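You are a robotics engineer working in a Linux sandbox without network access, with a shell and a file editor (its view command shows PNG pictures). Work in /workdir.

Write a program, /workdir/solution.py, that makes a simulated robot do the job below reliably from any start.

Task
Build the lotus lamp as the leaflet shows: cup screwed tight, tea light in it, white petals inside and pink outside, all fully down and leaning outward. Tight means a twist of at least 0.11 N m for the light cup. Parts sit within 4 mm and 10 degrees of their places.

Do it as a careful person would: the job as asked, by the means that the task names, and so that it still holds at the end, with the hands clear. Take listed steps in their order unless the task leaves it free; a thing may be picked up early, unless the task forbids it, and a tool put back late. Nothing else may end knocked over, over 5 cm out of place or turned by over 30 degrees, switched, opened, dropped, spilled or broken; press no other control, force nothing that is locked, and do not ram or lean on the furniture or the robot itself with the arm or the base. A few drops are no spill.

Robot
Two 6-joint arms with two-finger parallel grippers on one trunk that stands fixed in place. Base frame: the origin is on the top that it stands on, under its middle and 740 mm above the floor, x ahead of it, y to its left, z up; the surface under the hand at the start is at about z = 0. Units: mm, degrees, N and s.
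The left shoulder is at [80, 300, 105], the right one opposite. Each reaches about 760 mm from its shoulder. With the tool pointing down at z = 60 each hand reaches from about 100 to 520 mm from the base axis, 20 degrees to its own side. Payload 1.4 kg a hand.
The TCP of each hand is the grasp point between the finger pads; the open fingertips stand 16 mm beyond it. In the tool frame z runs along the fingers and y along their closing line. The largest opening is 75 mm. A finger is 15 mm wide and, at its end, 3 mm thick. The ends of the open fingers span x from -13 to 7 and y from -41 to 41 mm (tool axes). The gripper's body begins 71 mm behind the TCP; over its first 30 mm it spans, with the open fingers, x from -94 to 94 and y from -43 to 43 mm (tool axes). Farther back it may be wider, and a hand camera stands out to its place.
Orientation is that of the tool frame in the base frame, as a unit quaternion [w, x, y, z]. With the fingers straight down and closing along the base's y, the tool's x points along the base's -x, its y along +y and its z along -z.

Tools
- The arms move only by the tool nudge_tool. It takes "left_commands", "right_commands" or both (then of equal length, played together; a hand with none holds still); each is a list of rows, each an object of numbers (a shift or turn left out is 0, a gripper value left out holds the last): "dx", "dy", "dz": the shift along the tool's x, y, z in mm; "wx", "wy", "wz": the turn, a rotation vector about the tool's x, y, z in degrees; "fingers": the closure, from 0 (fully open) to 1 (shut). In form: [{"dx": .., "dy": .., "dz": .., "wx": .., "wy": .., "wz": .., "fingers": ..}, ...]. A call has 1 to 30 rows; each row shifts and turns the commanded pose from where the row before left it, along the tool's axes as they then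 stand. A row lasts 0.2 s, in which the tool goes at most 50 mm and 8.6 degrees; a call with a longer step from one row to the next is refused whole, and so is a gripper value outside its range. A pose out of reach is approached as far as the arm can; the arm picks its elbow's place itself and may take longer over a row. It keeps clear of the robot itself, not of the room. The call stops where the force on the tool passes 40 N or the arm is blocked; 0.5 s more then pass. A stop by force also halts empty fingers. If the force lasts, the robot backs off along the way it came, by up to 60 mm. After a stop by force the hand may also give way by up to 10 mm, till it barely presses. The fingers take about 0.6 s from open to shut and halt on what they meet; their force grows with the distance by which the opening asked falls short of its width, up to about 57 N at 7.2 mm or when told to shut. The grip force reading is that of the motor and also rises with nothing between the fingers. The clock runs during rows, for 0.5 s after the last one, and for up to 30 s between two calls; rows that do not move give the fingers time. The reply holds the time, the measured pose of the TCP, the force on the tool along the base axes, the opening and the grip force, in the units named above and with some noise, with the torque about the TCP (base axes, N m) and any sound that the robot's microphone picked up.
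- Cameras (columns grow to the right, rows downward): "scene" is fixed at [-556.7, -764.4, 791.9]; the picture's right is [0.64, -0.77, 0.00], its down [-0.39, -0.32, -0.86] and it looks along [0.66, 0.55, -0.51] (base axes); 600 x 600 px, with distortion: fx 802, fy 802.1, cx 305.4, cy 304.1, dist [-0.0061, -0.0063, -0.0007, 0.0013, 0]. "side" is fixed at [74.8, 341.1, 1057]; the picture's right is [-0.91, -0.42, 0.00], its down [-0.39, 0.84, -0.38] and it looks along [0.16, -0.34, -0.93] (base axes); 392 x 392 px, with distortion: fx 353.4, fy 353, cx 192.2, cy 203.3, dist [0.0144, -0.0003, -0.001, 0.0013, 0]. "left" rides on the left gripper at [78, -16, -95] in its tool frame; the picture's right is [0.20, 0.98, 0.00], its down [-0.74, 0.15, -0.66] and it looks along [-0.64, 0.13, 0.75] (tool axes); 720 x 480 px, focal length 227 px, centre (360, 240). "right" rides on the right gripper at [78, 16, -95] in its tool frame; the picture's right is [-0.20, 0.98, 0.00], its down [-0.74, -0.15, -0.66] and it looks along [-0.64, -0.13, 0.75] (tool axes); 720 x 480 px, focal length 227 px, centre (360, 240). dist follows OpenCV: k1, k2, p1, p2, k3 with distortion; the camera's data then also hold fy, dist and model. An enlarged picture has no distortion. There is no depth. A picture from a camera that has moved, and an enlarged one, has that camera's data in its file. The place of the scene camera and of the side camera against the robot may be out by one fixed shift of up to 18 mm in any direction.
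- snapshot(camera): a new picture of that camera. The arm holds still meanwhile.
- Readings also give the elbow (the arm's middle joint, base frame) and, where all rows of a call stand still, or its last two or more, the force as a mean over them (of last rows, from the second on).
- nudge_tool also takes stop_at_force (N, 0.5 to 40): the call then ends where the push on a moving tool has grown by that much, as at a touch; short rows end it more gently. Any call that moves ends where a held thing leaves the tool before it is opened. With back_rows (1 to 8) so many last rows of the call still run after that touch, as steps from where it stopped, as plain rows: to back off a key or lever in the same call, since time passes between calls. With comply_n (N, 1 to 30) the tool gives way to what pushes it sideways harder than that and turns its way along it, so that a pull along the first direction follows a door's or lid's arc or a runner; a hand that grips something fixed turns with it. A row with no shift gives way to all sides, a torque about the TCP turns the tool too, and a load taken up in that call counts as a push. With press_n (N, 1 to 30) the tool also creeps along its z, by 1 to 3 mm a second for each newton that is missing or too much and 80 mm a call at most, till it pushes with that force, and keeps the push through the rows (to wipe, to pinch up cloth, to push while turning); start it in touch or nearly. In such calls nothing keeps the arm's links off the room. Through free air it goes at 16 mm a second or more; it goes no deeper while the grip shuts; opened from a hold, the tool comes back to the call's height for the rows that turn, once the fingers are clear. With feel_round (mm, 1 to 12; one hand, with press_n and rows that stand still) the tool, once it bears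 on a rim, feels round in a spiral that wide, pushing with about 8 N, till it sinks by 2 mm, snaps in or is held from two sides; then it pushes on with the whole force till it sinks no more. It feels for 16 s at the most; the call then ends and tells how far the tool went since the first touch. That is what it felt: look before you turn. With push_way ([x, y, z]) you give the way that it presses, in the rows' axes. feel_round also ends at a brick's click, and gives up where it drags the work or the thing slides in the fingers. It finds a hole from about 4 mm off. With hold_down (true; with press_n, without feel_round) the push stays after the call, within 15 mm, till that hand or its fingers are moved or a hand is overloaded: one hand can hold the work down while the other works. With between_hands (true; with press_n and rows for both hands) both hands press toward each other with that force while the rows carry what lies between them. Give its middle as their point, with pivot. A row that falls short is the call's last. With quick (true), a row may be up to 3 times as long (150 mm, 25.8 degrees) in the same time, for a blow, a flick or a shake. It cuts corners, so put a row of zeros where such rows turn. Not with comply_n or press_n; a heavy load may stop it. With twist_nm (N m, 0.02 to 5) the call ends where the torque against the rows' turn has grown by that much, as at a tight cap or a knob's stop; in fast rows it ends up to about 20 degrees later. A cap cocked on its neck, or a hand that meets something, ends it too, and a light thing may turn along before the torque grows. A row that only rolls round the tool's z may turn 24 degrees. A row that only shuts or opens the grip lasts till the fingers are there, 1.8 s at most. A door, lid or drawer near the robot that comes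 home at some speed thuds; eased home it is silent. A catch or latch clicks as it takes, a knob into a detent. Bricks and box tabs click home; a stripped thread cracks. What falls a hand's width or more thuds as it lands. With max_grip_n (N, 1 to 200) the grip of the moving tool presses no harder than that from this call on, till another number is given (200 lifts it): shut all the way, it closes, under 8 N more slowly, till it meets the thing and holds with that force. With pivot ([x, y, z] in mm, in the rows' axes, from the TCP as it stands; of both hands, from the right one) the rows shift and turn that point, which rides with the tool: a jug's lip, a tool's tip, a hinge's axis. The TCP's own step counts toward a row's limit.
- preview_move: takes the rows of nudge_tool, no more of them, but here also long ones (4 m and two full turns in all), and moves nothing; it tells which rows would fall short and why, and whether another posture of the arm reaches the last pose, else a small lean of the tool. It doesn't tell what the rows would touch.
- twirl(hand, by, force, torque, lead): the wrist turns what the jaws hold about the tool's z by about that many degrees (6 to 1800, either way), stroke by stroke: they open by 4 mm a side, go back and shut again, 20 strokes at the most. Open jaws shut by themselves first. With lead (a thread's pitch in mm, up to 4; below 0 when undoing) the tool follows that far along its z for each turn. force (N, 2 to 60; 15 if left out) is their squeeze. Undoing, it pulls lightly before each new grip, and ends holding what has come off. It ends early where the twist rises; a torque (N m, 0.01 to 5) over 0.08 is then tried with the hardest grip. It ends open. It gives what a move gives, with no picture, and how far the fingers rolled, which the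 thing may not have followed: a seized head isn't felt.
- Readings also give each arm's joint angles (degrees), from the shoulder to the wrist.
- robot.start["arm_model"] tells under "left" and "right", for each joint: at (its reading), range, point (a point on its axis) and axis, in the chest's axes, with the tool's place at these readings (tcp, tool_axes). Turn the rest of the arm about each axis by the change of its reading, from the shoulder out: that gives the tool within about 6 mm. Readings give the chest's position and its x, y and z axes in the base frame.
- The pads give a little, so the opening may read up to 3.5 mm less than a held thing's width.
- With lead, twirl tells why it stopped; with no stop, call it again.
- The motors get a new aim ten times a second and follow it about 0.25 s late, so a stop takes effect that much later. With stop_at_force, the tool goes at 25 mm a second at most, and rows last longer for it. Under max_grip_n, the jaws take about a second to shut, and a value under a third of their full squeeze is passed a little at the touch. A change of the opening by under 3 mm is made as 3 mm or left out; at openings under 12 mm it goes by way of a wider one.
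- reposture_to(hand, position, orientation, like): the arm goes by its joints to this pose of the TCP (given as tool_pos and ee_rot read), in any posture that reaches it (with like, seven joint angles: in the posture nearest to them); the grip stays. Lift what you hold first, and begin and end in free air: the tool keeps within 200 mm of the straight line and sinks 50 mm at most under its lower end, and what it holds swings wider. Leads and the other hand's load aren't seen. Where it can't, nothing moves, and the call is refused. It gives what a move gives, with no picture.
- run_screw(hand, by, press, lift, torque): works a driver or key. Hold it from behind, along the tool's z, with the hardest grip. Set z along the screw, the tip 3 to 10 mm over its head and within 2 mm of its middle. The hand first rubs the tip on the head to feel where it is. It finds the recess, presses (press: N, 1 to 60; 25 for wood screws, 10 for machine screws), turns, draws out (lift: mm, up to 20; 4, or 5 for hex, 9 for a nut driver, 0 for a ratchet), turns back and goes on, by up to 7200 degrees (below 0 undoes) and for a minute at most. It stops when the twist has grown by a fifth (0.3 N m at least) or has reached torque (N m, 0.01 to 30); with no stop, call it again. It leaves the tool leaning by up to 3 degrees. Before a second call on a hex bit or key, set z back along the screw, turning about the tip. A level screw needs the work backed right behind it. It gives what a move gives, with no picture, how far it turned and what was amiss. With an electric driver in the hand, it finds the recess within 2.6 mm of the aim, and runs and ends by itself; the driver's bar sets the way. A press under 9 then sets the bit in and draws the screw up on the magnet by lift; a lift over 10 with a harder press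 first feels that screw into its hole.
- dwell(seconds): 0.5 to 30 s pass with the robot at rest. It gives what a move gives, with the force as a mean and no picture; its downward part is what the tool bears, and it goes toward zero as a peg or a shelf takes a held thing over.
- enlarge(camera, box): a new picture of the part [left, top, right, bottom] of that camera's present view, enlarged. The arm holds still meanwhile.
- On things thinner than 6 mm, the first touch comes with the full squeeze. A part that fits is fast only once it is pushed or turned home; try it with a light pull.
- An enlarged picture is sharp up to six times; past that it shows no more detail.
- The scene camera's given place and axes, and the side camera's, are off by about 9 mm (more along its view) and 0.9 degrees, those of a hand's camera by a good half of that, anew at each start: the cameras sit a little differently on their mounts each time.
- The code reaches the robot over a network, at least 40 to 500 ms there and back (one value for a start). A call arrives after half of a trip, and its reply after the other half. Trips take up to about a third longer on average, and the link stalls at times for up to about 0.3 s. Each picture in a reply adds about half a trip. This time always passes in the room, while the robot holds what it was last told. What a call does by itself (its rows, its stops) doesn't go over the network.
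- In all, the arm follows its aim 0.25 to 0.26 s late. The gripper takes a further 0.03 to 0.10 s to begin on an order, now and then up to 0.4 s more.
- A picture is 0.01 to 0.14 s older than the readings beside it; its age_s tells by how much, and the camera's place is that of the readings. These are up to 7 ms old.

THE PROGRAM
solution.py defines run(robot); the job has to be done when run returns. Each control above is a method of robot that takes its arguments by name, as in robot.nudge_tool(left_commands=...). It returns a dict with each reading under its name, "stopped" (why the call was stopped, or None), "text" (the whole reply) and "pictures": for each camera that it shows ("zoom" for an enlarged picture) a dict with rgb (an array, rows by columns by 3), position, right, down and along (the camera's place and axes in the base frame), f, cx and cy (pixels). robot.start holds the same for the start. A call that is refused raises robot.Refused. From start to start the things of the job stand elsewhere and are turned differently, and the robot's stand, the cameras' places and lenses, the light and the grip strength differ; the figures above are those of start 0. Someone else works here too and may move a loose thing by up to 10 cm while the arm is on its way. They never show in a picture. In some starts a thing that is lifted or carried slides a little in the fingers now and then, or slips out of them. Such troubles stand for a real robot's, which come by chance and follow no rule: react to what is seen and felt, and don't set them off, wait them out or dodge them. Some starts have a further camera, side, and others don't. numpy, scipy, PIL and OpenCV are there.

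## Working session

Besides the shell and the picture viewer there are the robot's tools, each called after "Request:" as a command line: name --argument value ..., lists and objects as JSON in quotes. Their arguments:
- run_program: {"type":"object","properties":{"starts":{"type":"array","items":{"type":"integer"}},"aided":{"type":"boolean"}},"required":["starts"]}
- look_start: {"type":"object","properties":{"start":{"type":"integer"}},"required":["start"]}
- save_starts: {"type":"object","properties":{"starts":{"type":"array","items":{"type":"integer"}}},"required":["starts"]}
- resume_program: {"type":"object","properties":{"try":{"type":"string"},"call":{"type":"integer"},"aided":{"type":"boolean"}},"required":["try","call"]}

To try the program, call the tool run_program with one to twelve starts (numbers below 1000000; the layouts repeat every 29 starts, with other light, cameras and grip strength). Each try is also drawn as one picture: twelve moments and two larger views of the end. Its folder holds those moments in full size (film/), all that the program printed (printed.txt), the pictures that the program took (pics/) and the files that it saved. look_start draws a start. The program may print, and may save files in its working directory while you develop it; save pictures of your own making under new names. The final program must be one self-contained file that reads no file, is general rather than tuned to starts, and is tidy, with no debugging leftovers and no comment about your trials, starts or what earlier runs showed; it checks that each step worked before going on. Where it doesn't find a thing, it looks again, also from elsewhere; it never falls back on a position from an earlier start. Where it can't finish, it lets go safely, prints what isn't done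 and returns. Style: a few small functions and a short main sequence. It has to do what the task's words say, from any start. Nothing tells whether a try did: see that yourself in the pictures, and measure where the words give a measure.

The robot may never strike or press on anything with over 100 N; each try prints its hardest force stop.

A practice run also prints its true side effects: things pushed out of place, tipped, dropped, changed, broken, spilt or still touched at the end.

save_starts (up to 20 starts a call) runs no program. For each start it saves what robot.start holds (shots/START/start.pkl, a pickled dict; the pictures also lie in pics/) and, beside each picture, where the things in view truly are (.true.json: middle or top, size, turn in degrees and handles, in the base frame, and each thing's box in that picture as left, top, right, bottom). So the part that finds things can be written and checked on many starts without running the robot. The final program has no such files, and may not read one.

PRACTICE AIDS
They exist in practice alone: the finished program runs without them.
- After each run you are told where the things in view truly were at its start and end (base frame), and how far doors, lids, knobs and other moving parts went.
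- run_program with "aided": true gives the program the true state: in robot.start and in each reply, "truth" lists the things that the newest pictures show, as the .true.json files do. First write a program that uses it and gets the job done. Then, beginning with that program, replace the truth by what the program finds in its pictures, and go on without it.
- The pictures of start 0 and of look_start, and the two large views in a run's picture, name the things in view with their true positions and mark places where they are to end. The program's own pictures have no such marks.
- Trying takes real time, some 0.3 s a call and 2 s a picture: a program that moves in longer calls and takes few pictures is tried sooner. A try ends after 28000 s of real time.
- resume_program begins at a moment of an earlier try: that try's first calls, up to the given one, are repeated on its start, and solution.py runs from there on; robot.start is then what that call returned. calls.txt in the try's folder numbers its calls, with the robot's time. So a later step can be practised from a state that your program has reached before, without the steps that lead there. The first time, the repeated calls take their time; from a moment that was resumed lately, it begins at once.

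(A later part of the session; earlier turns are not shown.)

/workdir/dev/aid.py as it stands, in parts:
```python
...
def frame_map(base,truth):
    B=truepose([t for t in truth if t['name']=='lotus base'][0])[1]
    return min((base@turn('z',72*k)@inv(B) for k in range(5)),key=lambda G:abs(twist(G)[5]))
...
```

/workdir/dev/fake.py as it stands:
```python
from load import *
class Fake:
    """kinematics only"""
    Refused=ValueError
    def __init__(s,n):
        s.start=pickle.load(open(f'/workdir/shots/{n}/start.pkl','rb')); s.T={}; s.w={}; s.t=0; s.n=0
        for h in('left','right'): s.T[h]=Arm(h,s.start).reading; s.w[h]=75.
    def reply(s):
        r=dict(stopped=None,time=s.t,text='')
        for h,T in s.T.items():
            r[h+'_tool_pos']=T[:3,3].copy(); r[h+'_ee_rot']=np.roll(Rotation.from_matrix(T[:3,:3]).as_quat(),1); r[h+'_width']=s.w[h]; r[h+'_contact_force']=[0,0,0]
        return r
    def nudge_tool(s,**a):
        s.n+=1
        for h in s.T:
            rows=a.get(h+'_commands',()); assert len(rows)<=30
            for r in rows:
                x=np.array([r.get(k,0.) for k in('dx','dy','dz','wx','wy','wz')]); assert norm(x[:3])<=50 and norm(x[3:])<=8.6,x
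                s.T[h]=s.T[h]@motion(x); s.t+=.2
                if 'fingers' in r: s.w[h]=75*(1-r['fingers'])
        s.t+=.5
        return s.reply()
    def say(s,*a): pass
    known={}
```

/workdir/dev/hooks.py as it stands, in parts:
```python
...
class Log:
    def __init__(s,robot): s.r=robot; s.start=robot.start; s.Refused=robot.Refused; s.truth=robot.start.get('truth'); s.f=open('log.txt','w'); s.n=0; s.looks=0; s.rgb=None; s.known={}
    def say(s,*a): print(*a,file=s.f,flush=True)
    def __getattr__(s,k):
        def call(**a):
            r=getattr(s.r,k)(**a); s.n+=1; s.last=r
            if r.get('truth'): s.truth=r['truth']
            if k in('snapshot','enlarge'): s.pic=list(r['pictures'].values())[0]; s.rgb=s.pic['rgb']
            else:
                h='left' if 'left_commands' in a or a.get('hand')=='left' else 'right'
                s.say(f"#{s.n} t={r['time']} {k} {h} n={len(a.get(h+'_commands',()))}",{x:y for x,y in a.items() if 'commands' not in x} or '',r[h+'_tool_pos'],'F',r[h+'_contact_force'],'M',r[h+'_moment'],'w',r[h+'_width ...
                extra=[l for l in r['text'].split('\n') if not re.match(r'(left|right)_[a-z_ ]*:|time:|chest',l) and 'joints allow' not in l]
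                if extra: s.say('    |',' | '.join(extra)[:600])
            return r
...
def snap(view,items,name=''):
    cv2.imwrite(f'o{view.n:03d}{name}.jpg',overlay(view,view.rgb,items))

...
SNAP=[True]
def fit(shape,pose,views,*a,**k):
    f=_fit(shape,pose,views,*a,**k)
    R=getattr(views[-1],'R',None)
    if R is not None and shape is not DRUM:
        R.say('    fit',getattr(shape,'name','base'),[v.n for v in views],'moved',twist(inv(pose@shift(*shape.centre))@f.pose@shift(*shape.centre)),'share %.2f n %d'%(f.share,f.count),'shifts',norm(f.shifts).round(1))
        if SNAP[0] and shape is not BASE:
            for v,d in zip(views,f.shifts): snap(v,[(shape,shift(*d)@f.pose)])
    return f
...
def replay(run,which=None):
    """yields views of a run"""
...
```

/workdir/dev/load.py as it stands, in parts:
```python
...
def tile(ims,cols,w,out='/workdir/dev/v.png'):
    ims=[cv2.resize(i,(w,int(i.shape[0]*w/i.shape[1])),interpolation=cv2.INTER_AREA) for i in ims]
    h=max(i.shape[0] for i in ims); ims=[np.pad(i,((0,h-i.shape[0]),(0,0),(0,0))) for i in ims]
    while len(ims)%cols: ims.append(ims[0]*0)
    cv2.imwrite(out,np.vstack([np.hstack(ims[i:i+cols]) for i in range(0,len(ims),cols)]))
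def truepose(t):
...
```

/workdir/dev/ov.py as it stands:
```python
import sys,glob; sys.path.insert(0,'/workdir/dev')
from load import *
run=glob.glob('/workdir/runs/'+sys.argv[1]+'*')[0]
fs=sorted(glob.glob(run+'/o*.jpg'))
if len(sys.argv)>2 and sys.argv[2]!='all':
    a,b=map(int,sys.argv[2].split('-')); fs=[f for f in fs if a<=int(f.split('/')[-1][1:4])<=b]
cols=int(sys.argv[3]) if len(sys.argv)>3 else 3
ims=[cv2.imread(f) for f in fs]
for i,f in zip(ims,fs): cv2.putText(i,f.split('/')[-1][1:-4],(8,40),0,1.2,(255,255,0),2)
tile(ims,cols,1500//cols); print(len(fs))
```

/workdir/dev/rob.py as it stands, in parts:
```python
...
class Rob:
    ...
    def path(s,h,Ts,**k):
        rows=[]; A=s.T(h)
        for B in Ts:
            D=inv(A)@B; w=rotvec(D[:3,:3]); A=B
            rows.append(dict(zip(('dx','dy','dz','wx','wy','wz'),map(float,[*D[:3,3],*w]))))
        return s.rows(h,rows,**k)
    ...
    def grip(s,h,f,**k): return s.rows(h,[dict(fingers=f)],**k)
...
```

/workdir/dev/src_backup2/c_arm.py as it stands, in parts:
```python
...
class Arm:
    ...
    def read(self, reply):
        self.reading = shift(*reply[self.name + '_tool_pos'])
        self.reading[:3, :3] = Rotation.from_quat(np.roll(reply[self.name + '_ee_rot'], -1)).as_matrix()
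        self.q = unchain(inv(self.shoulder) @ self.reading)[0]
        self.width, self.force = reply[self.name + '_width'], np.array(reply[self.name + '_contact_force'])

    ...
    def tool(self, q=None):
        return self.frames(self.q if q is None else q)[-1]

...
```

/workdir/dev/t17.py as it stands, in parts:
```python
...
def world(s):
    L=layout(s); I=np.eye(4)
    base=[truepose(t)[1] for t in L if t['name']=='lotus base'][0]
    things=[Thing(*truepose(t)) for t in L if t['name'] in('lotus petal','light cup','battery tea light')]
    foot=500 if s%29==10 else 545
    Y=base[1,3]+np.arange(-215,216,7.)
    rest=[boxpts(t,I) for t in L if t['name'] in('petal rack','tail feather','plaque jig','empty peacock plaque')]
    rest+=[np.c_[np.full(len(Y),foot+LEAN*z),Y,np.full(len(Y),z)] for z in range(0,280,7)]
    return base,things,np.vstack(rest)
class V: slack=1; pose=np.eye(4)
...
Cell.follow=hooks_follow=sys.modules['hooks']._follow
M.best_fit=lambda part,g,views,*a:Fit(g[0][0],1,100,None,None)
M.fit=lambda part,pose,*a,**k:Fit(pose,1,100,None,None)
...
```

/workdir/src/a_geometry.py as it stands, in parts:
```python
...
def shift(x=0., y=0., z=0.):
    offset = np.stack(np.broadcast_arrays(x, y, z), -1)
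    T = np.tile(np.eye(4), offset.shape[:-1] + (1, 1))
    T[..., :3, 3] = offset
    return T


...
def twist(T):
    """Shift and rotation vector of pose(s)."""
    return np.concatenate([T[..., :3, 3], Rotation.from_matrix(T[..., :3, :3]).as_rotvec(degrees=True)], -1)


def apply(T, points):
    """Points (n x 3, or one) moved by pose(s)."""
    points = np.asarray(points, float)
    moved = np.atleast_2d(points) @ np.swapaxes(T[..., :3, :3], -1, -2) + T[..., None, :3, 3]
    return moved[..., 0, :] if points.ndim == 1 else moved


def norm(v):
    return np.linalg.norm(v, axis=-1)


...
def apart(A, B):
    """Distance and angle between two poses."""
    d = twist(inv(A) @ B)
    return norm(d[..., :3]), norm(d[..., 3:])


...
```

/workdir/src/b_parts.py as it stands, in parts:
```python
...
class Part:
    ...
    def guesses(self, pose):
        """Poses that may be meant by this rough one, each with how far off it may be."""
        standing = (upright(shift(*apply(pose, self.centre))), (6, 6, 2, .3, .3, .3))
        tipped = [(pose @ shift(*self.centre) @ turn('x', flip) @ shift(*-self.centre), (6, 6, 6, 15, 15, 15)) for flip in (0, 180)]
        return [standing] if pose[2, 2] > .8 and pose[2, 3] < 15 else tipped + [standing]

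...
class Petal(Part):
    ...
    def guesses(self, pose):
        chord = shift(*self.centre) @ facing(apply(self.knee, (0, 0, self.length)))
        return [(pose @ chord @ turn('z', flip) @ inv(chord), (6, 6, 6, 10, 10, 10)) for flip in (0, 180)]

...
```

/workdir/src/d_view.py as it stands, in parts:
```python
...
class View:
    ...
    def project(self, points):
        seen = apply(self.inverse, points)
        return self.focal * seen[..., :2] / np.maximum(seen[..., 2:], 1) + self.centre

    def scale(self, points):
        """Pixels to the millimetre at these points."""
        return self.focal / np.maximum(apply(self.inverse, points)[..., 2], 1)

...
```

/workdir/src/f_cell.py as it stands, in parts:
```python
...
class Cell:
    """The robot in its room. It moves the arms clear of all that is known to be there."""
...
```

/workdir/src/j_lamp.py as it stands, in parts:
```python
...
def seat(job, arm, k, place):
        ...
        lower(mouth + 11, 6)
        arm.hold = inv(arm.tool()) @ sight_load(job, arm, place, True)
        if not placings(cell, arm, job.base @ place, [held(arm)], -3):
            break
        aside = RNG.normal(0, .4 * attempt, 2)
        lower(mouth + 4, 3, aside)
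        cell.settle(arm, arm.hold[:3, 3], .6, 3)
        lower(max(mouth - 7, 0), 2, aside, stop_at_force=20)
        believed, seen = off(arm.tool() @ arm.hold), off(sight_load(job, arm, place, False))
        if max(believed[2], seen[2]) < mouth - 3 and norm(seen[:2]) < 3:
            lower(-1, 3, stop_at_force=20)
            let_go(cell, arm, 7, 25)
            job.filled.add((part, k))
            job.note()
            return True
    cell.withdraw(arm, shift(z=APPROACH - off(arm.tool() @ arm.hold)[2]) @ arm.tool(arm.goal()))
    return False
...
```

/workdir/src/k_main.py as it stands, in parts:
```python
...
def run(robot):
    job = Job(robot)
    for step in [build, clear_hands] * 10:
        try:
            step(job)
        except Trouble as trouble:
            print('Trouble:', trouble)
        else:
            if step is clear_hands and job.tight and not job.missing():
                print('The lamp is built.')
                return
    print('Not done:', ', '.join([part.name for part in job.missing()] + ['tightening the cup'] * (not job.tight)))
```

```bash
cd /workdir; (nohup python dev/t17.py $(seq 3 28) > dev/t17.out 2>&1 &) ; cat > dev/trace.py <<'E'
# development: step log and checkpoints around the real program
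from aid import *
import load as M, traceback
R=None; JOB=[None]
def T(): return R.last['time'] if 'last' in R.__dict__ else 0
def note(*a): R.say('==',*a); print(f'#{R.n} t{T():.0f}',*a,file=NOTES,flush=True)
def nm(x):
    if isinstance(x,(Arm,Part,Grip)): return x.name
    if isinstance(x,Thing): return f'{x.part.name}@{apply(x.pose,x.part.centre).round().astype(int).tolist()}'
    if isinstance(x,(int,np.integer)): return str(x)
    return ''
def wrap(name,after=None):
    f=getattr(M,name)
    def g(*a,**k):
        note(name,*filter(None,map(nm,a)))
        try: r=f(*a,**k)
        except Trouble as e:
            if not hasattr(e,'told'): e.told=1; note('!!!!',name,e,[f.name+':'+str(f.lineno) for f in traceback.extract_tb(e.__traceback__)[1:] if f.name not in('g','<lambda>')])
            raise
        if after: after(r,*a)
        return r
    setattr(M,name,g)
def truth(names,near):
    if not R.truth: return ''
    c=[t for t in R.truth if any(n in t['name'] for n in names)]
    if not c: return ''
    t=min(c,key=lambda t:norm(np.array(t['centre'])-near)); return t['centre'],t['yaw'],t['tilt']
def ck(name):
    job=JOB[0]; d={k:v for k,v in job.cell.__dict__.items() if k not in('robot','tree')}
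    pickle.dump((d,{k:v for k,v in job.__dict__.items() if k!='cell'},R.n),open(f'ck{R.n:04d}_{name}.pkl','wb'))
def a_survey(r,job): note('  base',twist(job.base)[[0,1,5]].round(),[nm(t) for t in job.loose]); ck('survey')
def a_fit(r,job,part): ck(part.name.split()[0])
def a_seize(r,cell,arm,part,pose,grip,views): note('  width %.1f of %.1f'%(arm.width,grip.width),'slid',twist(inv(grip.pose)@inv(arm.hold)).round(1))
def a_sight(r,job,arm,place,anew):
    S=job.base@place; s=''
    B=[truepose(t)[1] for t in R.truth or [] if t['name']=='lotus base']
    if B:
        G=frame_map(job.base,R.truth); part=arm.load; V=np.vstack([c for _,c in part.solids]); c=(V.max(0)+V.min(0))/2
        c2=[t for t in R.truth if truepose(t)[0] is part]
        if c2:
            t=min(c2,key=lambda t:norm(apply(G,np.array(t['centre'],float))-apply(r,c))); s=('true centre - seen',(apply(inv(S),apply(G,np.array(t['centre'],float)))-apply(inv(S)@r,c)).round(1),'tilt',t['tilt'])
    note('  seen',twist(inv(S)@r).round(1),'believed',twist(inv(S)@arm.tool()@arm.hold).round(1),*s)
def a_inspect(r,job): note('  filled',sorted((p.name[0],k) for p,k in job.filled))
_shown=M.shown
def shown(part,pose,views):
    r=_shown(part,pose,views); R.say('    shown',part.name,round(r,2)); 
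    if len(views)>1 or r<.7: note('  shown',part.name,round(r,2))
    return r
M.shown=shown
_best=M.best_fit
def best_fit(part,guesses,views,*a,**k):
    was=SNAP[0]; SNAP[0]=False; f=_best(part,guesses,views,*a,**k); SNAP[0]=was
    if len(views)<8:
        note('  best_fit',part.name,[v.n for v in views],'share %.2f n %d'%(f.share,f.count),'moved %.1f/%.0f'%(norm(apply(f.pose,part.centre)-apply(guesses[0][0],part.centre)),apart(f.pose,guesses[0][0])[1]))
        if was:
            for v,d in zip(views,f.shifts): snap(v,[(part,shift(*d)@f.pose)],'' if not os.path.exists(f'o{v.n:03d}.jpg') else 'n')
    return f
M.best_fit=best_fit
for n,a in dict(calibrate=None,survey=a_survey,inspect=a_inspect,clear_hands=None,lay_down=None,fit_part=a_fit,remeasure=None,seize=a_seize,hand_over=None,seat=None,sight_load=a_sight,
                tighten=lambda r,job:(note('  turned',round(job.turned)),ck('tight')),build=None).items(): wrap(n,a)
_init=Job.__init__
def init(s,robot): _init(s,robot); JOB[0]=s
Job.__init__=init
def begin(robot):
    global R,NOTES
    R=Log(robot); NOTES=open('notes.txt','w'); return R
def resume(robot,path):
    R=begin(robot); d,j,n=pickle.load(open(glob.glob(path)[0],'rb')); R.n=n
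    cell=Cell.__new__(Cell); cell.__dict__.update(d); cell.robot=R; cell.put('mast',Cell.MAST)
    for a in cell.arms: a.read(robot.start)
    job=Job.__new__(Job); job.__dict__.update(j); job.cell=cell; JOB[0]=job
    return job
E
cat > solution.py <<'E'
import sys
sys.path.insert(0,'/workdir/dev')
import importlib.util
spec=importlib.util.spec_from_file_location('tr','/workdir/dev/trace.py'); tr=importlib.util.module_from_spec(spec); spec.loader.exec_module(tr)
def run(robot):
    tr.M.run(tr.begin(robot))
E
mv dev/trace.py dev/tr.py; cat > solution.py <<'E'
import sys
sys.path.insert(0,'/workdir/dev')
import tr
def run(robot):
    tr.M.run(tr.begin(robot))
E
sed -i 's/for step in \[build, clear_hands\] \* 10/for step in [build, clear_hands] * 2/' src/k_main.py; python -c "import solution"
```

```text
(no output)
```

Request:
run_program --starts '[0]' --aided true

```text
start 0: the program crashed; ended at 78 s after 38 calls; force stops 0; side effects: none; picture: runs/041_start0/film.png
truly, at the start (base frame, mm): lotus base middle [387.0, 7.0, 32.0], turned 94.0 degrees; lotus petal middle [273.0, 288.0, 24.0], turned -112.0 degrees; lotus petal middle [301.0, 412.0, 4.0], turned 36.0 degrees; lotus petal middle [165.0, -50.0, 4.0], turned -142.0 degrees; lotus petal middle [499.0, 151.0, 4.0], turned 177.0 degrees; lotus petal middle [349.0, 134.0, 23.0], turned -2.0 degrees; lotus petal middle [531.0, -272.0, 4.0], turned -66.0 degrees; lotus petal middle [104.0, -152.0, 11.0], turned 57.0 degrees; lotus petal middle [401.0, -358.0, 11.0], turned -80.0 degrees; lotus petal middle [206.0, -285.0, 4.0], turned 92.0 degrees; lotus petal middle [206.0, -148.0, 11.0], turned -162.0 degrees; battery tea light middle [248.0, 9.0, 23.0], turned -107.0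 degrees; light cup middle [195.0, 187.0, 14.0], turned -120.0 degrees; petal rack middle [347.0, 225.0, 14.0], turned -90.0 degrees; petal rack middle [347.0, -225.0, 14.0], turned -90.0 degrees; tail feather middle [407.0, -457.0, 10.0], turned -2.0 degrees
truly, at the end (base frame, mm): lotus base middle [387.0, 7.0, 32.0], turned 94.0 degrees; lotus petal middle [273.0, 288.0, 24.0], turned -112.0 degrees; lotus petal middle [301.0, 412.0, 4.0], turned 36.0 degrees; lotus petal middle [165.0, -50.0, 4.0], turned -142.0 degrees; lotus petal middle [499.0, 151.0, 4.0], turned 177.0 degrees; lotus petal middle [349.0, 134.0, 23.0], turned -2.0 degrees; lotus petal middle [531.0, -272.0, 4.0], turned -66.0 degrees; lotus petal middle [104.0, -152.0, 11.0], turned 57.0 degrees; lotus petal middle [401.0, -358.0, 11.0], turned -80.0 degrees; lotus petal middle [206.0, -285.0, 4.0], turned 92.0 degrees; lotus petal middle [206.0, -148.0, 11.0], turned -162.0 degrees; battery tea light middle [248.0, 9.0, 23.0], turned -107.0 degrees; light cup middle [195.0, 187.0, 14.0], turned -120.0 degrees; leaflet middle [646.0, 0.0, 133.0], turned -90.0 degrees; petal rack middle [347.0, 225.0, 14.0], turned -90.0 degrees; petal rack middle [347.0, -225.0, 14.0], turned -90.0 degrees
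Traceback (most recent call last):
  File "solution.py", line 5, in run
    tr.M.run(tr.begin(robot))
    ~~~~~~~~^^^^^^^^^^^^^^^^^
  File "/workdir/src/k_main.py", line 70, in run
    step(job)
    ~~~~^^^^^
  File "/workdir/dev/tr.py", line 16, in g
    try: r=f(*a,**k)
           ~^^^^^^^^
  File "/workdir/src/k_main.py", line 55, in build
    survey(job)
    ~~~~~~^^^^^
  File "/workdir/dev/tr.py", line 15, in g
    note(name,*filter(None,map(nm,a)))
    ~~~~^^^^^^^^^^^^^^^^^^^^^^^^^^^^^^
  File "/workdir/dev/tr.py", line 6, in note
    def note(*a): R.say('==',*a); print(f'#{R.n} t{T():.0f}',*a,file=NOTES,flush=True)
                                                   ~^^
  File "/workdir/dev/tr.py", line 5, in T
    def T(): return R.last['time'] if 'last' in R.__dict__ else 0
                    ~~~~~~^^^^^^^^
KeyError: 'time'
```

```bash
cd /workdir; sed -i "s/^def T(): .*/def T(): return R.t/" dev/tr.py; sed -i "s/r=getattr(s.r,k)(\*\*a); s.n+=1; s.last=r/r=getattr(s.r,k)(**a); s.n+=1; s.last=r; s.t=r.get('time',s.t)/; s/s.n=0; s.looks=0;/s.n=0; s.t=0; s.looks=0;/" dev/hooks.py; cat dev/t17.out
```

```text
3 [ 394. -111.] Rw>0:2 [r195] Rw>0:4 Rb>2:1 Rb>1:3 RtLb>0:2 RtLb>3:2 RtLb>4:3 LtRb>1:3 RtLb>2:2 LtRb>4:1 LbRtLb>3:1 Lb !! the pink petal cannot be seated as it is held cpu 30 sim 605 calls 300
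4 [424. -90.] Rw>0:4 [r160] Rw>0:3 Rb>1:3 RtLb>3:1 RtLb>2:5 RtLb>0:2 RbLtRb>4:2 Rb>1:4 RtLb>2:1 LtRb>4:1 LtRb>0:2 LtRb>3:1 cpu 31 sim 615 calls 312
5 [438. 223.] Lw>0:2 [l195] Lw>0:4 RtLb>3:1 RtLb>0:1 RtLb>2:2 LtRb>1:3 LbRtLb>4:4 Lb>2:2 LtRb>1:1 LtRb>0:1 LbRtLb>3:2 LbRtLb>4:1 cpu 35 sim 721 calls 351
6 [377.  -5.] Rw>0:3 [l150] Rw>0:4 RtLb>4:1 RtLb>0:2 RtLb>2:1 LtRb>1:4 RtLb>3:3 Lb>0:2 Lb>3:2 LtRb>4:2 LtRb>2:2 LbRtLb>1:1 cpu 24 sim 608 calls 315
7 [410.  35.] Lw>0:3 [l150] Lw>0:4 RtLb>4:1 RtLb>1:1 LtRb>2:2 RtLb>0:4 RtLb>3:4 Lb>4:3 Rt !! no room for the right arm at its goal cpu 17 sim 393 calls 202
8 [378. 285.] Lw>0:2 [l195] Lw>0:3 RtLb>1:1 RtLb>2:2 RtLb>4:1 Rt !! the white petal cannot be seated as it is held cpu 20 sim 276 calls 132
9 [402.  88.] Lw>0:3 [l180] Lw>0:3 RtLb>1:1 RtLb>3:1 RtLb>2:5 Rb>0:3 LtRb>4:2 Lb>1:3 Lb>2:3 LtRb>0:2 LtRb>4:1 LtRb>3:2 cpu 23 sim 594 calls 291
10 [340.  26.] Lw>0:2 [l195] Lw>0:3 Rb>1:1 RtLb>4:1 RtLb>0:4 LtRb>2:2 LtRb>3:2 Lb>0:3 Lb>4:3 LtRb>3:1 LtRb>2:2 LbRtLb>1:1 cpu 27 sim 589 calls 303
11 [398.  67.] Lw>0:3 [l175] Lw>0:3 Rb>2:1 Rb>0:1 RtLb>1:4 RtLb>3:2 Rt !! the white petal cannot be seated as it is held cpu 23 sim 283 calls 139
12 [403.  43.] Lw>0:3 [l145] Lw>0:4 Rb>4:1 LtRb>2:1 RtLb>3:4 LtRb>0:2 Rt !! the white petal cannot be seated as it is held cpu 18 sim 287 calls 152
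13 [432.  93.] Lw>0:3 [l150] Lw>0:3 Rb>1:1 RtLb>0:2 LtRb>3:1 RtLb>2:2 LtRb>4:3 Lb>0:4 LtRb>4:2 LtRb>3:1 LtRb>2:1 LbRtLb>1:1 cpu 24 sim 636 calls 317
14 [396.  13.] Lw>0:3 [l150] Lw>0:4 Rb>2:2 LtRb>0:1 RtLb>1:4 LtRb>3:2 RtLb>4:5 LtRb>0:1 RtLb>2:2 LtRb>1:4 LtRb>4:1 LtRb>3:2 cpu 24 sim 625 calls 319
15 [355. 180.] Lw>0:2 [l195] Lw>0:4 Rb>2:1 RtLb>4:1 RtLb>3:2 RtLb>1:2 Rb>0:2 LtRb>0:1 LtRb>4:1 LbRtLb>1:2 LtRb>3:3 !! the left arm finds no place to look from cpu 25 sim 553 calls 277
16 [365. -23.] Rw>0:3 [r170] Rw>0:3 Rb>3:3 RtLb>0:1 RtLb>1:2 RtLb>2:5 Rb>4:3 Lb>1:4 LtRb>0:2 LtRb>4:1 RtLb>2:1 LtRb>3:2 cpu 24 sim 580 calls 293
17 [421. 110.] Lw>0:3 [l180] Lw>0:4 Rb>4:3 RtLb>1:1 RtLb>0:4 RtLb>3:2 RtLb>2:3 Lb>4:3 LtRb>2:1 RtLb>0:1 Lb>3:3 LtRb>1:1 cpu 23 sim 569 calls 293
18 [397.  -1.] Lw>0:3 [l135] Rw>0:5 RtLb>1:1 RtLb>3:1 RtLb>2:5 Lb !! no room for the left arm at its goal cpu 11 sim 252 calls 127
19 [381.  -1.] Rw>0:3 [l150] Rw>0:4 RtLb>1:1 RtLb>3:1 LtRb>2:4 RtLb>0:2 RtLb>4:4 Lb>1:4 LtRb>0:1 LtRb>4:1 RtLb>2:2 LtRb>3:2 cpu 24 sim 604 calls 315
20 [411.  10.] Lw>0:3 [l135] Lw>0:4 RtLb>1:1 RtLb>3:1 LtRb>2:4 RtLb>0:2 RtLb>4:2 LtRb>1:4 LtRb>0:1 RtLb>2:2 LtRb>4:1 LtRb>3:2 cpu 25 sim 653 calls 329
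```

Request:
run_program --starts '[0]' --aided true

```text
start 0: the program ran to its end; ended at 286 s after 167 calls; force stops 0; side effects: none; picture: runs/042_start0/film.png
truly, at the start (base frame, mm): lotus base middle [387.0, 7.0, 32.0], turned 94.0 degrees; lotus petal middle [273.0, 288.0, 24.0], turned -112.0 degrees; lotus petal middle [301.0, 412.0, 4.0], turned 36.0 degrees; lotus petal middle [165.0, -50.0, 4.0], turned -142.0 degrees; lotus petal middle [499.0, 151.0, 4.0], turned 177.0 degrees; lotus petal middle [349.0, 134.0, 23.0], turned -2.0 degrees; lotus petal middle [531.0, -272.0, 4.0], turned -66.0 degrees; lotus petal middle [104.0, -152.0, 11.0], turned 57.0 degrees; lotus petal middle [401.0, -358.0, 11.0], turned -80.0 degrees; lotus petal middle [206.0, -285.0, 4.0], turned 92.0 degrees; lotus petal middle [206.0, -148.0, 11.0], turned -162.0 degrees; battery tea light middle [248.0, 9.0, 23.0], turned -107.0 degrees; light cup middle [195.0, 187.0, 14.0], turned -120.0 degrees; petal rack middle [347.0, 225.0, 14.0], turned -90.0 degrees; petal rack middle [347.0, -225.0, 14.0], turned -90.0 degrees; tail feather middle [407.0, -457.0, 10.0], turned -2.0 degrees
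truly, at the end (base frame, mm): lotus base middle [387.0, 7.0, 32.0], turned 94.0 degrees; lotus petal middle [273.0, 288.0, 24.0], turned -112.0 degrees; lotus petal middle [301.0, 412.0, 4.0], turned 36.0 degrees; lotus petal middle [165.0, -50.0, 4.0], turned -142.0 degrees; lotus petal middle [499.0, 151.0, 4.0], turned 177.0 degrees; lotus petal middle [349.0, 134.0, 23.0], turned -2.0 degrees; lotus petal middle [531.0, -272.0, 4.0], turned -66.0 degrees; lotus petal middle [104.0, -152.0, 11.0], turned 57.0 degrees; lotus petal middle [401.0, -358.0, 11.0], turned -80.0 degrees; lotus petal middle [206.0, -285.0, 4.0], turned 92.0 degrees; lotus petal middle [206.0, -148.0, 11.0], turned -162.0 degrees; battery tea light middle [248.0, 9.0, 23.0], turned -107.0 degrees; light cup middle [396.0, -12.0, 67.0], turned -157.0 degrees; tail feather middle [262.0, -458.0, 10.0], turned 0.0 degrees; tail feather middle [335.0, -457.0, 10.0], turned 1.0 degrees; tail feather middle [407.0, -457.0, 10.0], turned -2.0 degrees
Trouble: the cup is not on its stud
Trouble: the cup is not where it was
Not done: cup, tea light, white petal, white petal, white petal, white petal, white petal, pink petal, pink petal, pink petal, pink petal, pink petal, tightening the cup
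```

```bash
cd /workdir; cat dev/t17.out; cut -c1-330 runs/042_start0/notes.txt | head -150
```

```text
3 [ 394. -111.] Rw>0:2 [r195] Rw>0:4 Rb>2:1 Rb>1:3 RtLb>0:2 RtLb>3:2 RtLb>4:3 LtRb>1:3 RtLb>2:2 LtRb>4:1 LbRtLb>3:1 Lb !! the pink petal cannot be seated as it is held cpu 30 sim 605 calls 300
4 [424. -90.] Rw>0:4 [r160] Rw>0:3 Rb>1:3 RtLb>3:1 RtLb>2:5 RtLb>0:2 RbLtRb>4:2 Rb>1:4 RtLb>2:1 LtRb>4:1 LtRb>0:2 LtRb>3:1 cpu 31 sim 615 calls 312
5 [438. 223.] Lw>0:2 [l195] Lw>0:4 RtLb>3:1 RtLb>0:1 RtLb>2:2 LtRb>1:3 LbRtLb>4:4 Lb>2:2 LtRb>1:1 LtRb>0:1 LbRtLb>3:2 LbRtLb>4:1 cpu 35 sim 721 calls 351
6 [377.  -5.] Rw>0:3 [l150] Rw>0:4 RtLb>4:1 RtLb>0:2 RtLb>2:1 LtRb>1:4 RtLb>3:3 Lb>0:2 Lb>3:2 LtRb>4:2 LtRb>2:2 LbRtLb>1:1 cpu 24 sim 608 calls 315
7 [410.  35.] Lw>0:3 [l150] Lw>0:4 RtLb>4:1 RtLb>1:1 LtRb>2:2 RtLb>0:4 RtLb>3:4 Lb>4:3 Rt !! no room for the right arm at its goal cpu 17 sim 393 calls 202
8 [378. 285.] Lw>0:2 [l195] Lw>0:3 RtLb>1:1 RtLb>2:2 RtLb>4:1 Rt !! the white petal cannot be seated as it is held cpu 20 sim 276 calls 132
9 [402.  88.] Lw>0:3 [l180] Lw>0:3 RtLb>1:1 RtLb>3:1 RtLb>2:5 Rb>0:3 LtRb>4:2 Lb>1:3 Lb>2:3 LtRb>0:2 LtRb>4:1 LtRb>3:2 cpu 23 sim 594 calls 291
10 [340.  26.] Lw>0:2 [l195] Lw>0:3 Rb>1:1 RtLb>4:1 RtLb>0:4 LtRb>2:2 LtRb>3:2 Lb>0:3 Lb>4:3 LtRb>3:1 LtRb>2:2 LbRtLb>1:1 cpu 27 sim 589 calls 303
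11 [398.  67.] Lw>0:3 [l175] Lw>0:3 Rb>2:1 Rb>0:1 RtLb>1:4 RtLb>3:2 Rt !! the white petal cannot be seated as it is held cpu 23 sim 283 calls 139
12 [403.  43.] Lw>0:3 [l145] Lw>0:4 Rb>4:1 LtRb>2:1 RtLb>3:4 LtRb>0:2 Rt !! the white petal cannot be seated as it is held cpu 18 sim 287 calls 152
13 [432.  93.] Lw>0:3 [l150] Lw>0:3 Rb>1:1 RtLb>0:2 LtRb>3:1 RtLb>2:2 LtRb>4:3 Lb>0:4 LtRb>4:2 LtRb>3:1 LtRb>2:1 LbRtLb>1:1 cpu 24 sim 636 calls 317
14 [396.  13.] Lw>0:3 [l150] Lw>0:4 Rb>2:2 LtRb>0:1 RtLb>1:4 LtRb>3:2 RtLb>4:5 LtRb>0:1 RtLb>2:2 LtRb>1:4 LtRb>4:1 LtRb>3:2 cpu 24 sim 625 calls 319
15 [355. 180.] Lw>0:2 [l195] Lw>0:4 Rb>2:1 RtLb>4:1 RtLb>3:2 RtLb>1:2 Rb>0:2 LtRb>0:1 LtRb>4:1 LbRtLb>1:2 LtRb>3:3 !! the left arm finds no place to look from cpu 25 sim 553 calls 277
16 [365. -23.] Rw>0:3 [r170] Rw>0:3 Rb>3:3 RtLb>0:1 RtLb>1:2 RtLb>2:5 Rb>4:3 Lb>1:4 LtRb>0:2 LtRb>4:1 RtLb>2:1 LtRb>3:2 cpu 24 sim 580 calls 293
17 [421. 110.] Lw>0:3 [l180] Lw>0:4 Rb>4:3 RtLb>1:1 RtLb>0:4 RtLb>3:2 RtLb>2:3 Lb>4:3 LtRb>2:1 RtLb>0:1 Lb>3:3 LtRb>1:1 cpu 23 sim 569 calls 293
18 [397.  -1.] Lw>0:3 [l135] Rw>0:5 RtLb>1:1 RtLb>3:1 RtLb>2:5 Lb !! no room for the left arm at its goal cpu 11 sim 252 calls 127
19 [381.  -1.] Rw>0:3 [l150] Rw>0:4 RtLb>1:1 RtLb>3:1 LtRb>2:4 RtLb>0:2 RtLb>4:4 Lb>1:4 LtRb>0:1 LtRb>4:1 RtLb>2:2 LtRb>3:2 cpu 24 sim 604 calls 315
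20 [411.  10.] Lw>0:3 [l135] Lw>0:4 RtLb>1:1 RtLb>3:1 LtRb>2:4 RtLb>0:2 RtLb>4:2 LtRb>1:4 LtRb>0:1 RtLb>2:2 LtRb>4:1 LtRb>3:2 cpu 25 sim 653 calls 329
21 [392. 200.] Lw>0:2 [l195] Lw>0:3 RtLb>1:1 RtLb>4:1 RtLb>2:2 LtRb>0:2 LbRtLb>3:3 Lb>1:3 LtRb>0:1 LtRb>4:1 LbRtLb>2:2 LtRb>3:3 cpu 27 sim 689 calls 337
22 [403.  -9.] Lw>0:3 [l130] Rw>0:4 LtRb>2:1 RtLb>0:1 RtLb>1:4 RtLb>3:2 RtLb>4:3 Lb>1:5 LtRb>0:2 LtRb>4:1 LtRb>3:2 LbRtLb>2:1 cpu 32 sim 650 calls 325
23 [395. 210.] Lw>0:2 [l195] Lw>0:3 Lb>1:1 RtLb>2:2 RtLb>4:1 RtLb>3:3 LtRb>0:2 Lb>1:2 LtRb>0:1 LtRb>4:1 LbRtLb>2:2 LbRtLb>3:1 cpu 28 sim 669 calls 326
24 [384. -96.] Rw>0:2 [r195] Rw>0:4 LtRb>2:1 RtLb>0:2 RtLb>3:2  !! no white petal can be picked up cpu 14 sim 314 calls 143
25 [380. 107.] Lw>0:2 [l195] Rw>0:5 Rb>3:3 RtLb>2:2 RtLb>1:2 RtLb>4:2 RtLb>0:6 Lb>1:2 LtRb>0:1 LtRb>4:1 LtRb>3:3 LbRtLb>2:2 cpu 27 sim 621 calls 317
26 [404. -82.] Rw>0:3 [r175] Rw>0:3 RtLb>0:1 RtLb>1:2 RtLb>3:1 RtLb>2:5 RbLtRb>4:2 LtRb>0:2 LtRb>4:1 RbLtRb>1:3 LtRb>3:2 LbRtLb>2:1 cpu 31 sim 720 calls 357
27 [392.   0.] Rw>0:3 [l140] Rw>0:4 LtRb>2:1 RtLb>0:1 RtLb>1:4 RtLb>3:2 RbLtRb>4:2 Lb>1:4 Lb>4:2 RtLb>2:2 LtRb>0:2 RtLb>3:1 cpu 24 sim 621 calls 315
28 [391.  19.] Rw>0:3 [l155] Lw>0:4 RtLb>4:1 RtLb>0:2 RtLb>2:1 RtLb>1:4 RbLtRb>3:2 RtLb>0:2 RtLb>1:1 LtRb>3:1 LtRb>4:2 LbRtLb>2:1 cpu 28 sim 686 calls 345
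#0 t0 build
#0 t0 calibrate
#38 t73 survey
#72 t122   base [385.   3.   3.] ['pink petal@[300, 411, 15]', 'pink petal@[165, -53, 12]', 'pink petal@[270, 284, 30]', 'pink petal@[499, 147, 11]', 'pink petal@[347, 132, 30]', 'tea light@[247, 6, 27]', 'white petal@[204, -146, 11]', 'white petal@[107, -155, 9]', 'white petal@[531, -274, 10]', 'white petal@[202, -287, 12]', 'w
#72 t122 fit_part cup
#72 t122 remeasure left cup@[194, 184, 16]
#77 t146   best_fit cup [75, 77] share 0.91 n 155 moved 0.9/0
#77 t146 seize left cup wall
#84 t155   width 45.0 of 45.6 slid [ 0.   0.   0.5 -0.   0.2  0. ]
#85 t156 seat left 0
#87 t160 sight_load left True
#92 t165   best_fit cup [88, 90, 92] share 0.63 n 24 moved 6.2/2
#92 t165   seen [-0.7  5.4 17.2 -1.8  0.5 -0.4] believed [-2.  -0.2 18.5 -0.1  0.4 -0.3] true centre - seen [-1.5 -6.7  1.8] tilt 0
#95 t169 sight_load left False
#97 t169   best_fit cup [96, 97] share 0.64 n 7 moved 3.1/0
#97 t169   seen [ 1.1 -2.2  4.2 -0.5  0.3 -0.2] believed [-1.8 -1.6  3.3 -0.3  0.3 -0.2] true centre - seen [-3.7 -5.8  1.8] tilt 7
#98 t171 sight_load left True
#103 t174   best_fit cup [99, 101, 103] share 0.60 n 25 moved 2.1/1
#103 t174   seen [-0.   1.2 17.2 -1.3  0.5  0.1] believed [-0.8 -0.2 17.8  0.1  0.1  0.1] true centre - seen [-1.5 -7.5  2.8] tilt 7
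#108 t180 sight_load left False
#110 t180   best_fit cup [109, 110] share 0.50 n 10 moved 0.4/0
#110 t180   seen [ 1.2 -1.7  3.4 -0.5  0.   0.2] believed [ 1.  -1.4  3.1 -0.2 -0.1  0.2] true centre - seen [-2.8 -6.3  2.6] tilt 12
#113 t184 tighten
#120 t201 !!!! tighten the cup is not on its stud ['tighten:250']
#120 t201 clear_hands
#123 t207 build
#123 t207 inspect
#125 t210   filled []
#125 t210 survey
#158 t255   base [384.   6.   4.] ['pink petal@[300, 411, 14]', 'pink petal@[271, 284, 31]', 'pink petal@[497, 147, 14]', 'pink petal@[164, -52, 11]', 'pink petal@[347, 132, 30]', 'tea light@[247, 7, 27]', 'white petal@[204, -146, 10]', 'white petal@[106, -156, 9]', 'white petal@[530, -273, 11]', 'white petal@[200, -286, 11]', '
#158 t255 fit_part cup
#158 t255 remeasure right cup@[255, -561, 12]
#162 t276   best_fit cup [160, 162] share 0.39 n 23 moved 5.0/0
#166 t283   best_fit cup [160, 162, 164, 166] share 0.49 n 52 moved 13.9/0
#166 t283 !!!! remeasure the cup is not where it was ['remeasure:80', 'measure:55']
#166 t283 clear_hands
```

```bash
cd /workdir/runs/042_start0; ls -l --time-style=full-iso pics | awk '{print $7,$9}' | cut -c1-8,19- | grep png | awk 'NR%4==1' | head -30; ls -l --time-style=full-iso . | awk '{print $7,$9}' | cut -c1-8,19-; ls -l --time-style=full-iso ../../dev/t17.out; nproc; uptime
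```

```text
00:00:00 000_left.png
00:00:00 003_left.png
00:00:00 015_zoom.png
00:00:00 026_zoom.png
00:00:00 037_zoom.png
00:00:00 049_zoom.png
00:00:00 061_left.png
00:00:00 073_right.png
00:00:00 082_right.png
00:00:00 094_zoom.png
00:00:00 111_zoom.png
00:00:00 121_zoom.png
00:00:00 133_zoom.png
00:00:00 156_left.png
00:00:00 165_left.png
00:00:00 176_right.png
00:00:00 185_right.png
00:00:00 194_zoom.png
 
00:00:00 calls.txt
10:58:38 ck0072_survey.pkl
11:03:02 ck0113_cup.pkl
11:08:01 ck0158_survey.pkl
11:10:34 film
00:00:00 film.png
11:09:56 log.txt
11:09:48 notes.txt
11:00:12 o075.jpg
11:00:12 o077.jpg
11:00:12 o080.jpg
11:01:25 o088.jpg
11:01:25 o090.jpg
11:01:25 o092.jpg
11:01:47 o096.jpg
11:01:47 o097.jpg
11:02:18 o099.jpg
11:02:18 o101.jpg
11:02:18 o103.jpg
11:02:50 o109.jpg
11:02:50 o110.jpg
11:09:20 o160.jpg
11:09:48 o160n.jpg
11:09:20 o162.jpg
11:09:48 o162n.jpg
11:09:48 o164.jpg
11:09:48 o166.jpg
11:09:48 pics
11:09:56 printed.txt
10:50:45 solution.py
11:09:48 views.pkl
-rw-r--r-- 1 agent agent 3916 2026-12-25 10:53:06.717788425 +0000 ../../dev/t17.out
2
 11:10:51 up  4:43,  0 users,  load average: 0.03, 0.07, 0.21
```

```bash
cd /workdir; python dev/ov.py 042 88-110 4
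```

```text
10
```

View /workdir/dev/v.png

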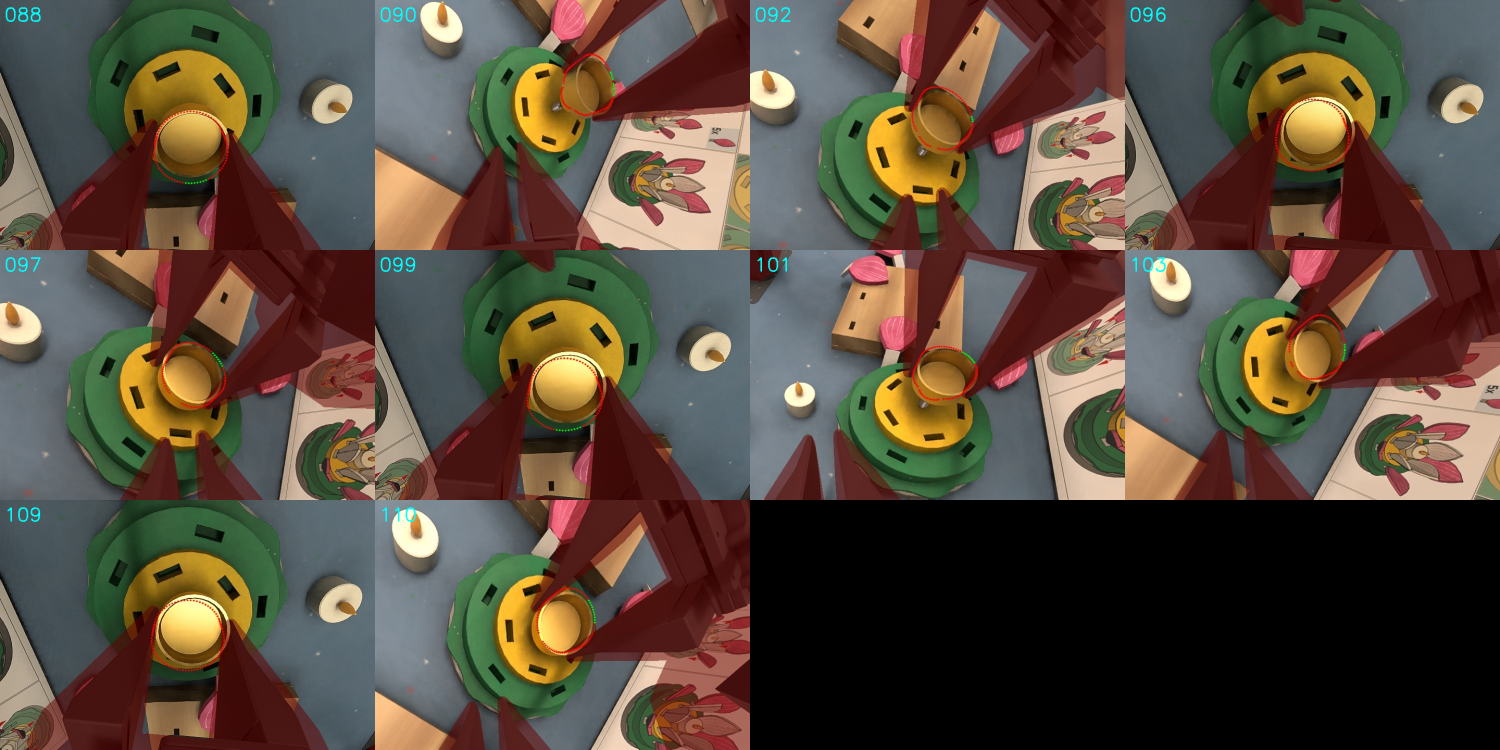

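```bash
cd /workdir/runs; for r in 040_* 039_* 038_start1* 041_* 035_* 028_*; do echo $r $(stat -c '%y' $r/solution.py | cut -c12-19) $(stat -c '%y' $r/log.txt | cut -c12-19) $(stat -c '%y' $r/printed.txt | cut -c12-19) $(stat -c '%y' $r/film | cut -c12-19) $(wc -l < $r/calls.txt) $(ls $r/pics | grep -c png); done; head -5 042_start0/calls.txt; ls 042_start0/pics | head -20; free -m
```

```text
040_start10 10:01:43 10:08:26 10:08:26 10:08:45 69 35
040_start14 10:00:28 10:08:12 10:08:12 10:08:32 68 35
040_start17 09:59:04 10:07:31 10:07:31 10:07:55 70 35
040_start2 09:58:57 10:06:42 10:06:42 10:07:10 70 35
040_start21 10:01:28 10:09:16 10:09:16 10:09:38 69 35
040_start23 09:59:03 10:07:22 10:07:22 10:07:48 69 35
040_start3 10:00:21 10:07:39 10:07:39 10:08:01 68 35
040_start4 10:00:15 10:07:16 10:07:16 10:07:42 69 35
040_start7 10:00:35 10:07:21 10:07:21 10:07:46 68 35
040_start9 09:59:10 10:08:26 10:08:26 10:08:49 70 35
039_start8 09:49:07 09:56:42 09:56:42 09:57:06 69 35
038_start1 09:40:40 09:45:48 09:45:48 09:46:10 38 21
038_start10 09:37:29 09:43:05 09:43:06 09:43:39 39 21
038_start11 09:37:27 09:43:14 09:43:14 09:43:45 38 21
041_start0 10:43:58 10:49:05 10:49:05 10:49:28 38 21
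035_start0 09:00:19 09:02:44 09:02:44 09:03:31 218 11
028_start0 08:35:33 08:38:04 08:38:04 08:38:24 237 20
1 2.3 s nudge_tool
2 4.6 s nudge_tool
3 4.7 s snapshot
4 6.2 s nudge_tool
5 6.3 s enlarge
000_left.json
000_left.png
000_right.json
000_right.png
000_scene.json
000_scene.png
000_side.json
000_side.png
003_left.json
003_left.png
006_zoom.json
006_zoom.png
009_zoom.json
009_zoom.png
013_zoom.json
013_zoom.png
015_zoom.json
015_zoom.png
018_zoom.json
018_zoom.png
               total        used        free      shared  buff/cache   available
Mem:            3984         357        3535          13         315        3627
Swap:              0           0           0
```

```bash
cd /workdir; cat > dev/t18.py <<'E'
import sys; sys.path.insert(0,'/workdir/dev')
from aid import *
V=list(replay('/workdir/runs/042_start0',[75,80,88,90,92,96,97,101,103]))
ims=[]
for v in V:
    c=[t for t in v.truth if t['name']=='light cup'][0]['centre']
    p=v.project(np.array(c,float)+[-2,-4,5]); r=int(48*v.scale(np.array(c,float)))
    im=cv2.getRectSubPix(v.rgb[...,::-1].copy(),(2*r,2*r),tuple(p.astype(float))); ims.append(cv2.resize(im,(480,480),interpolation=cv2.INTER_CUBIC))
tile(ims,3,450)
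E
python dev/t18.py
```

```text
(no output)
```

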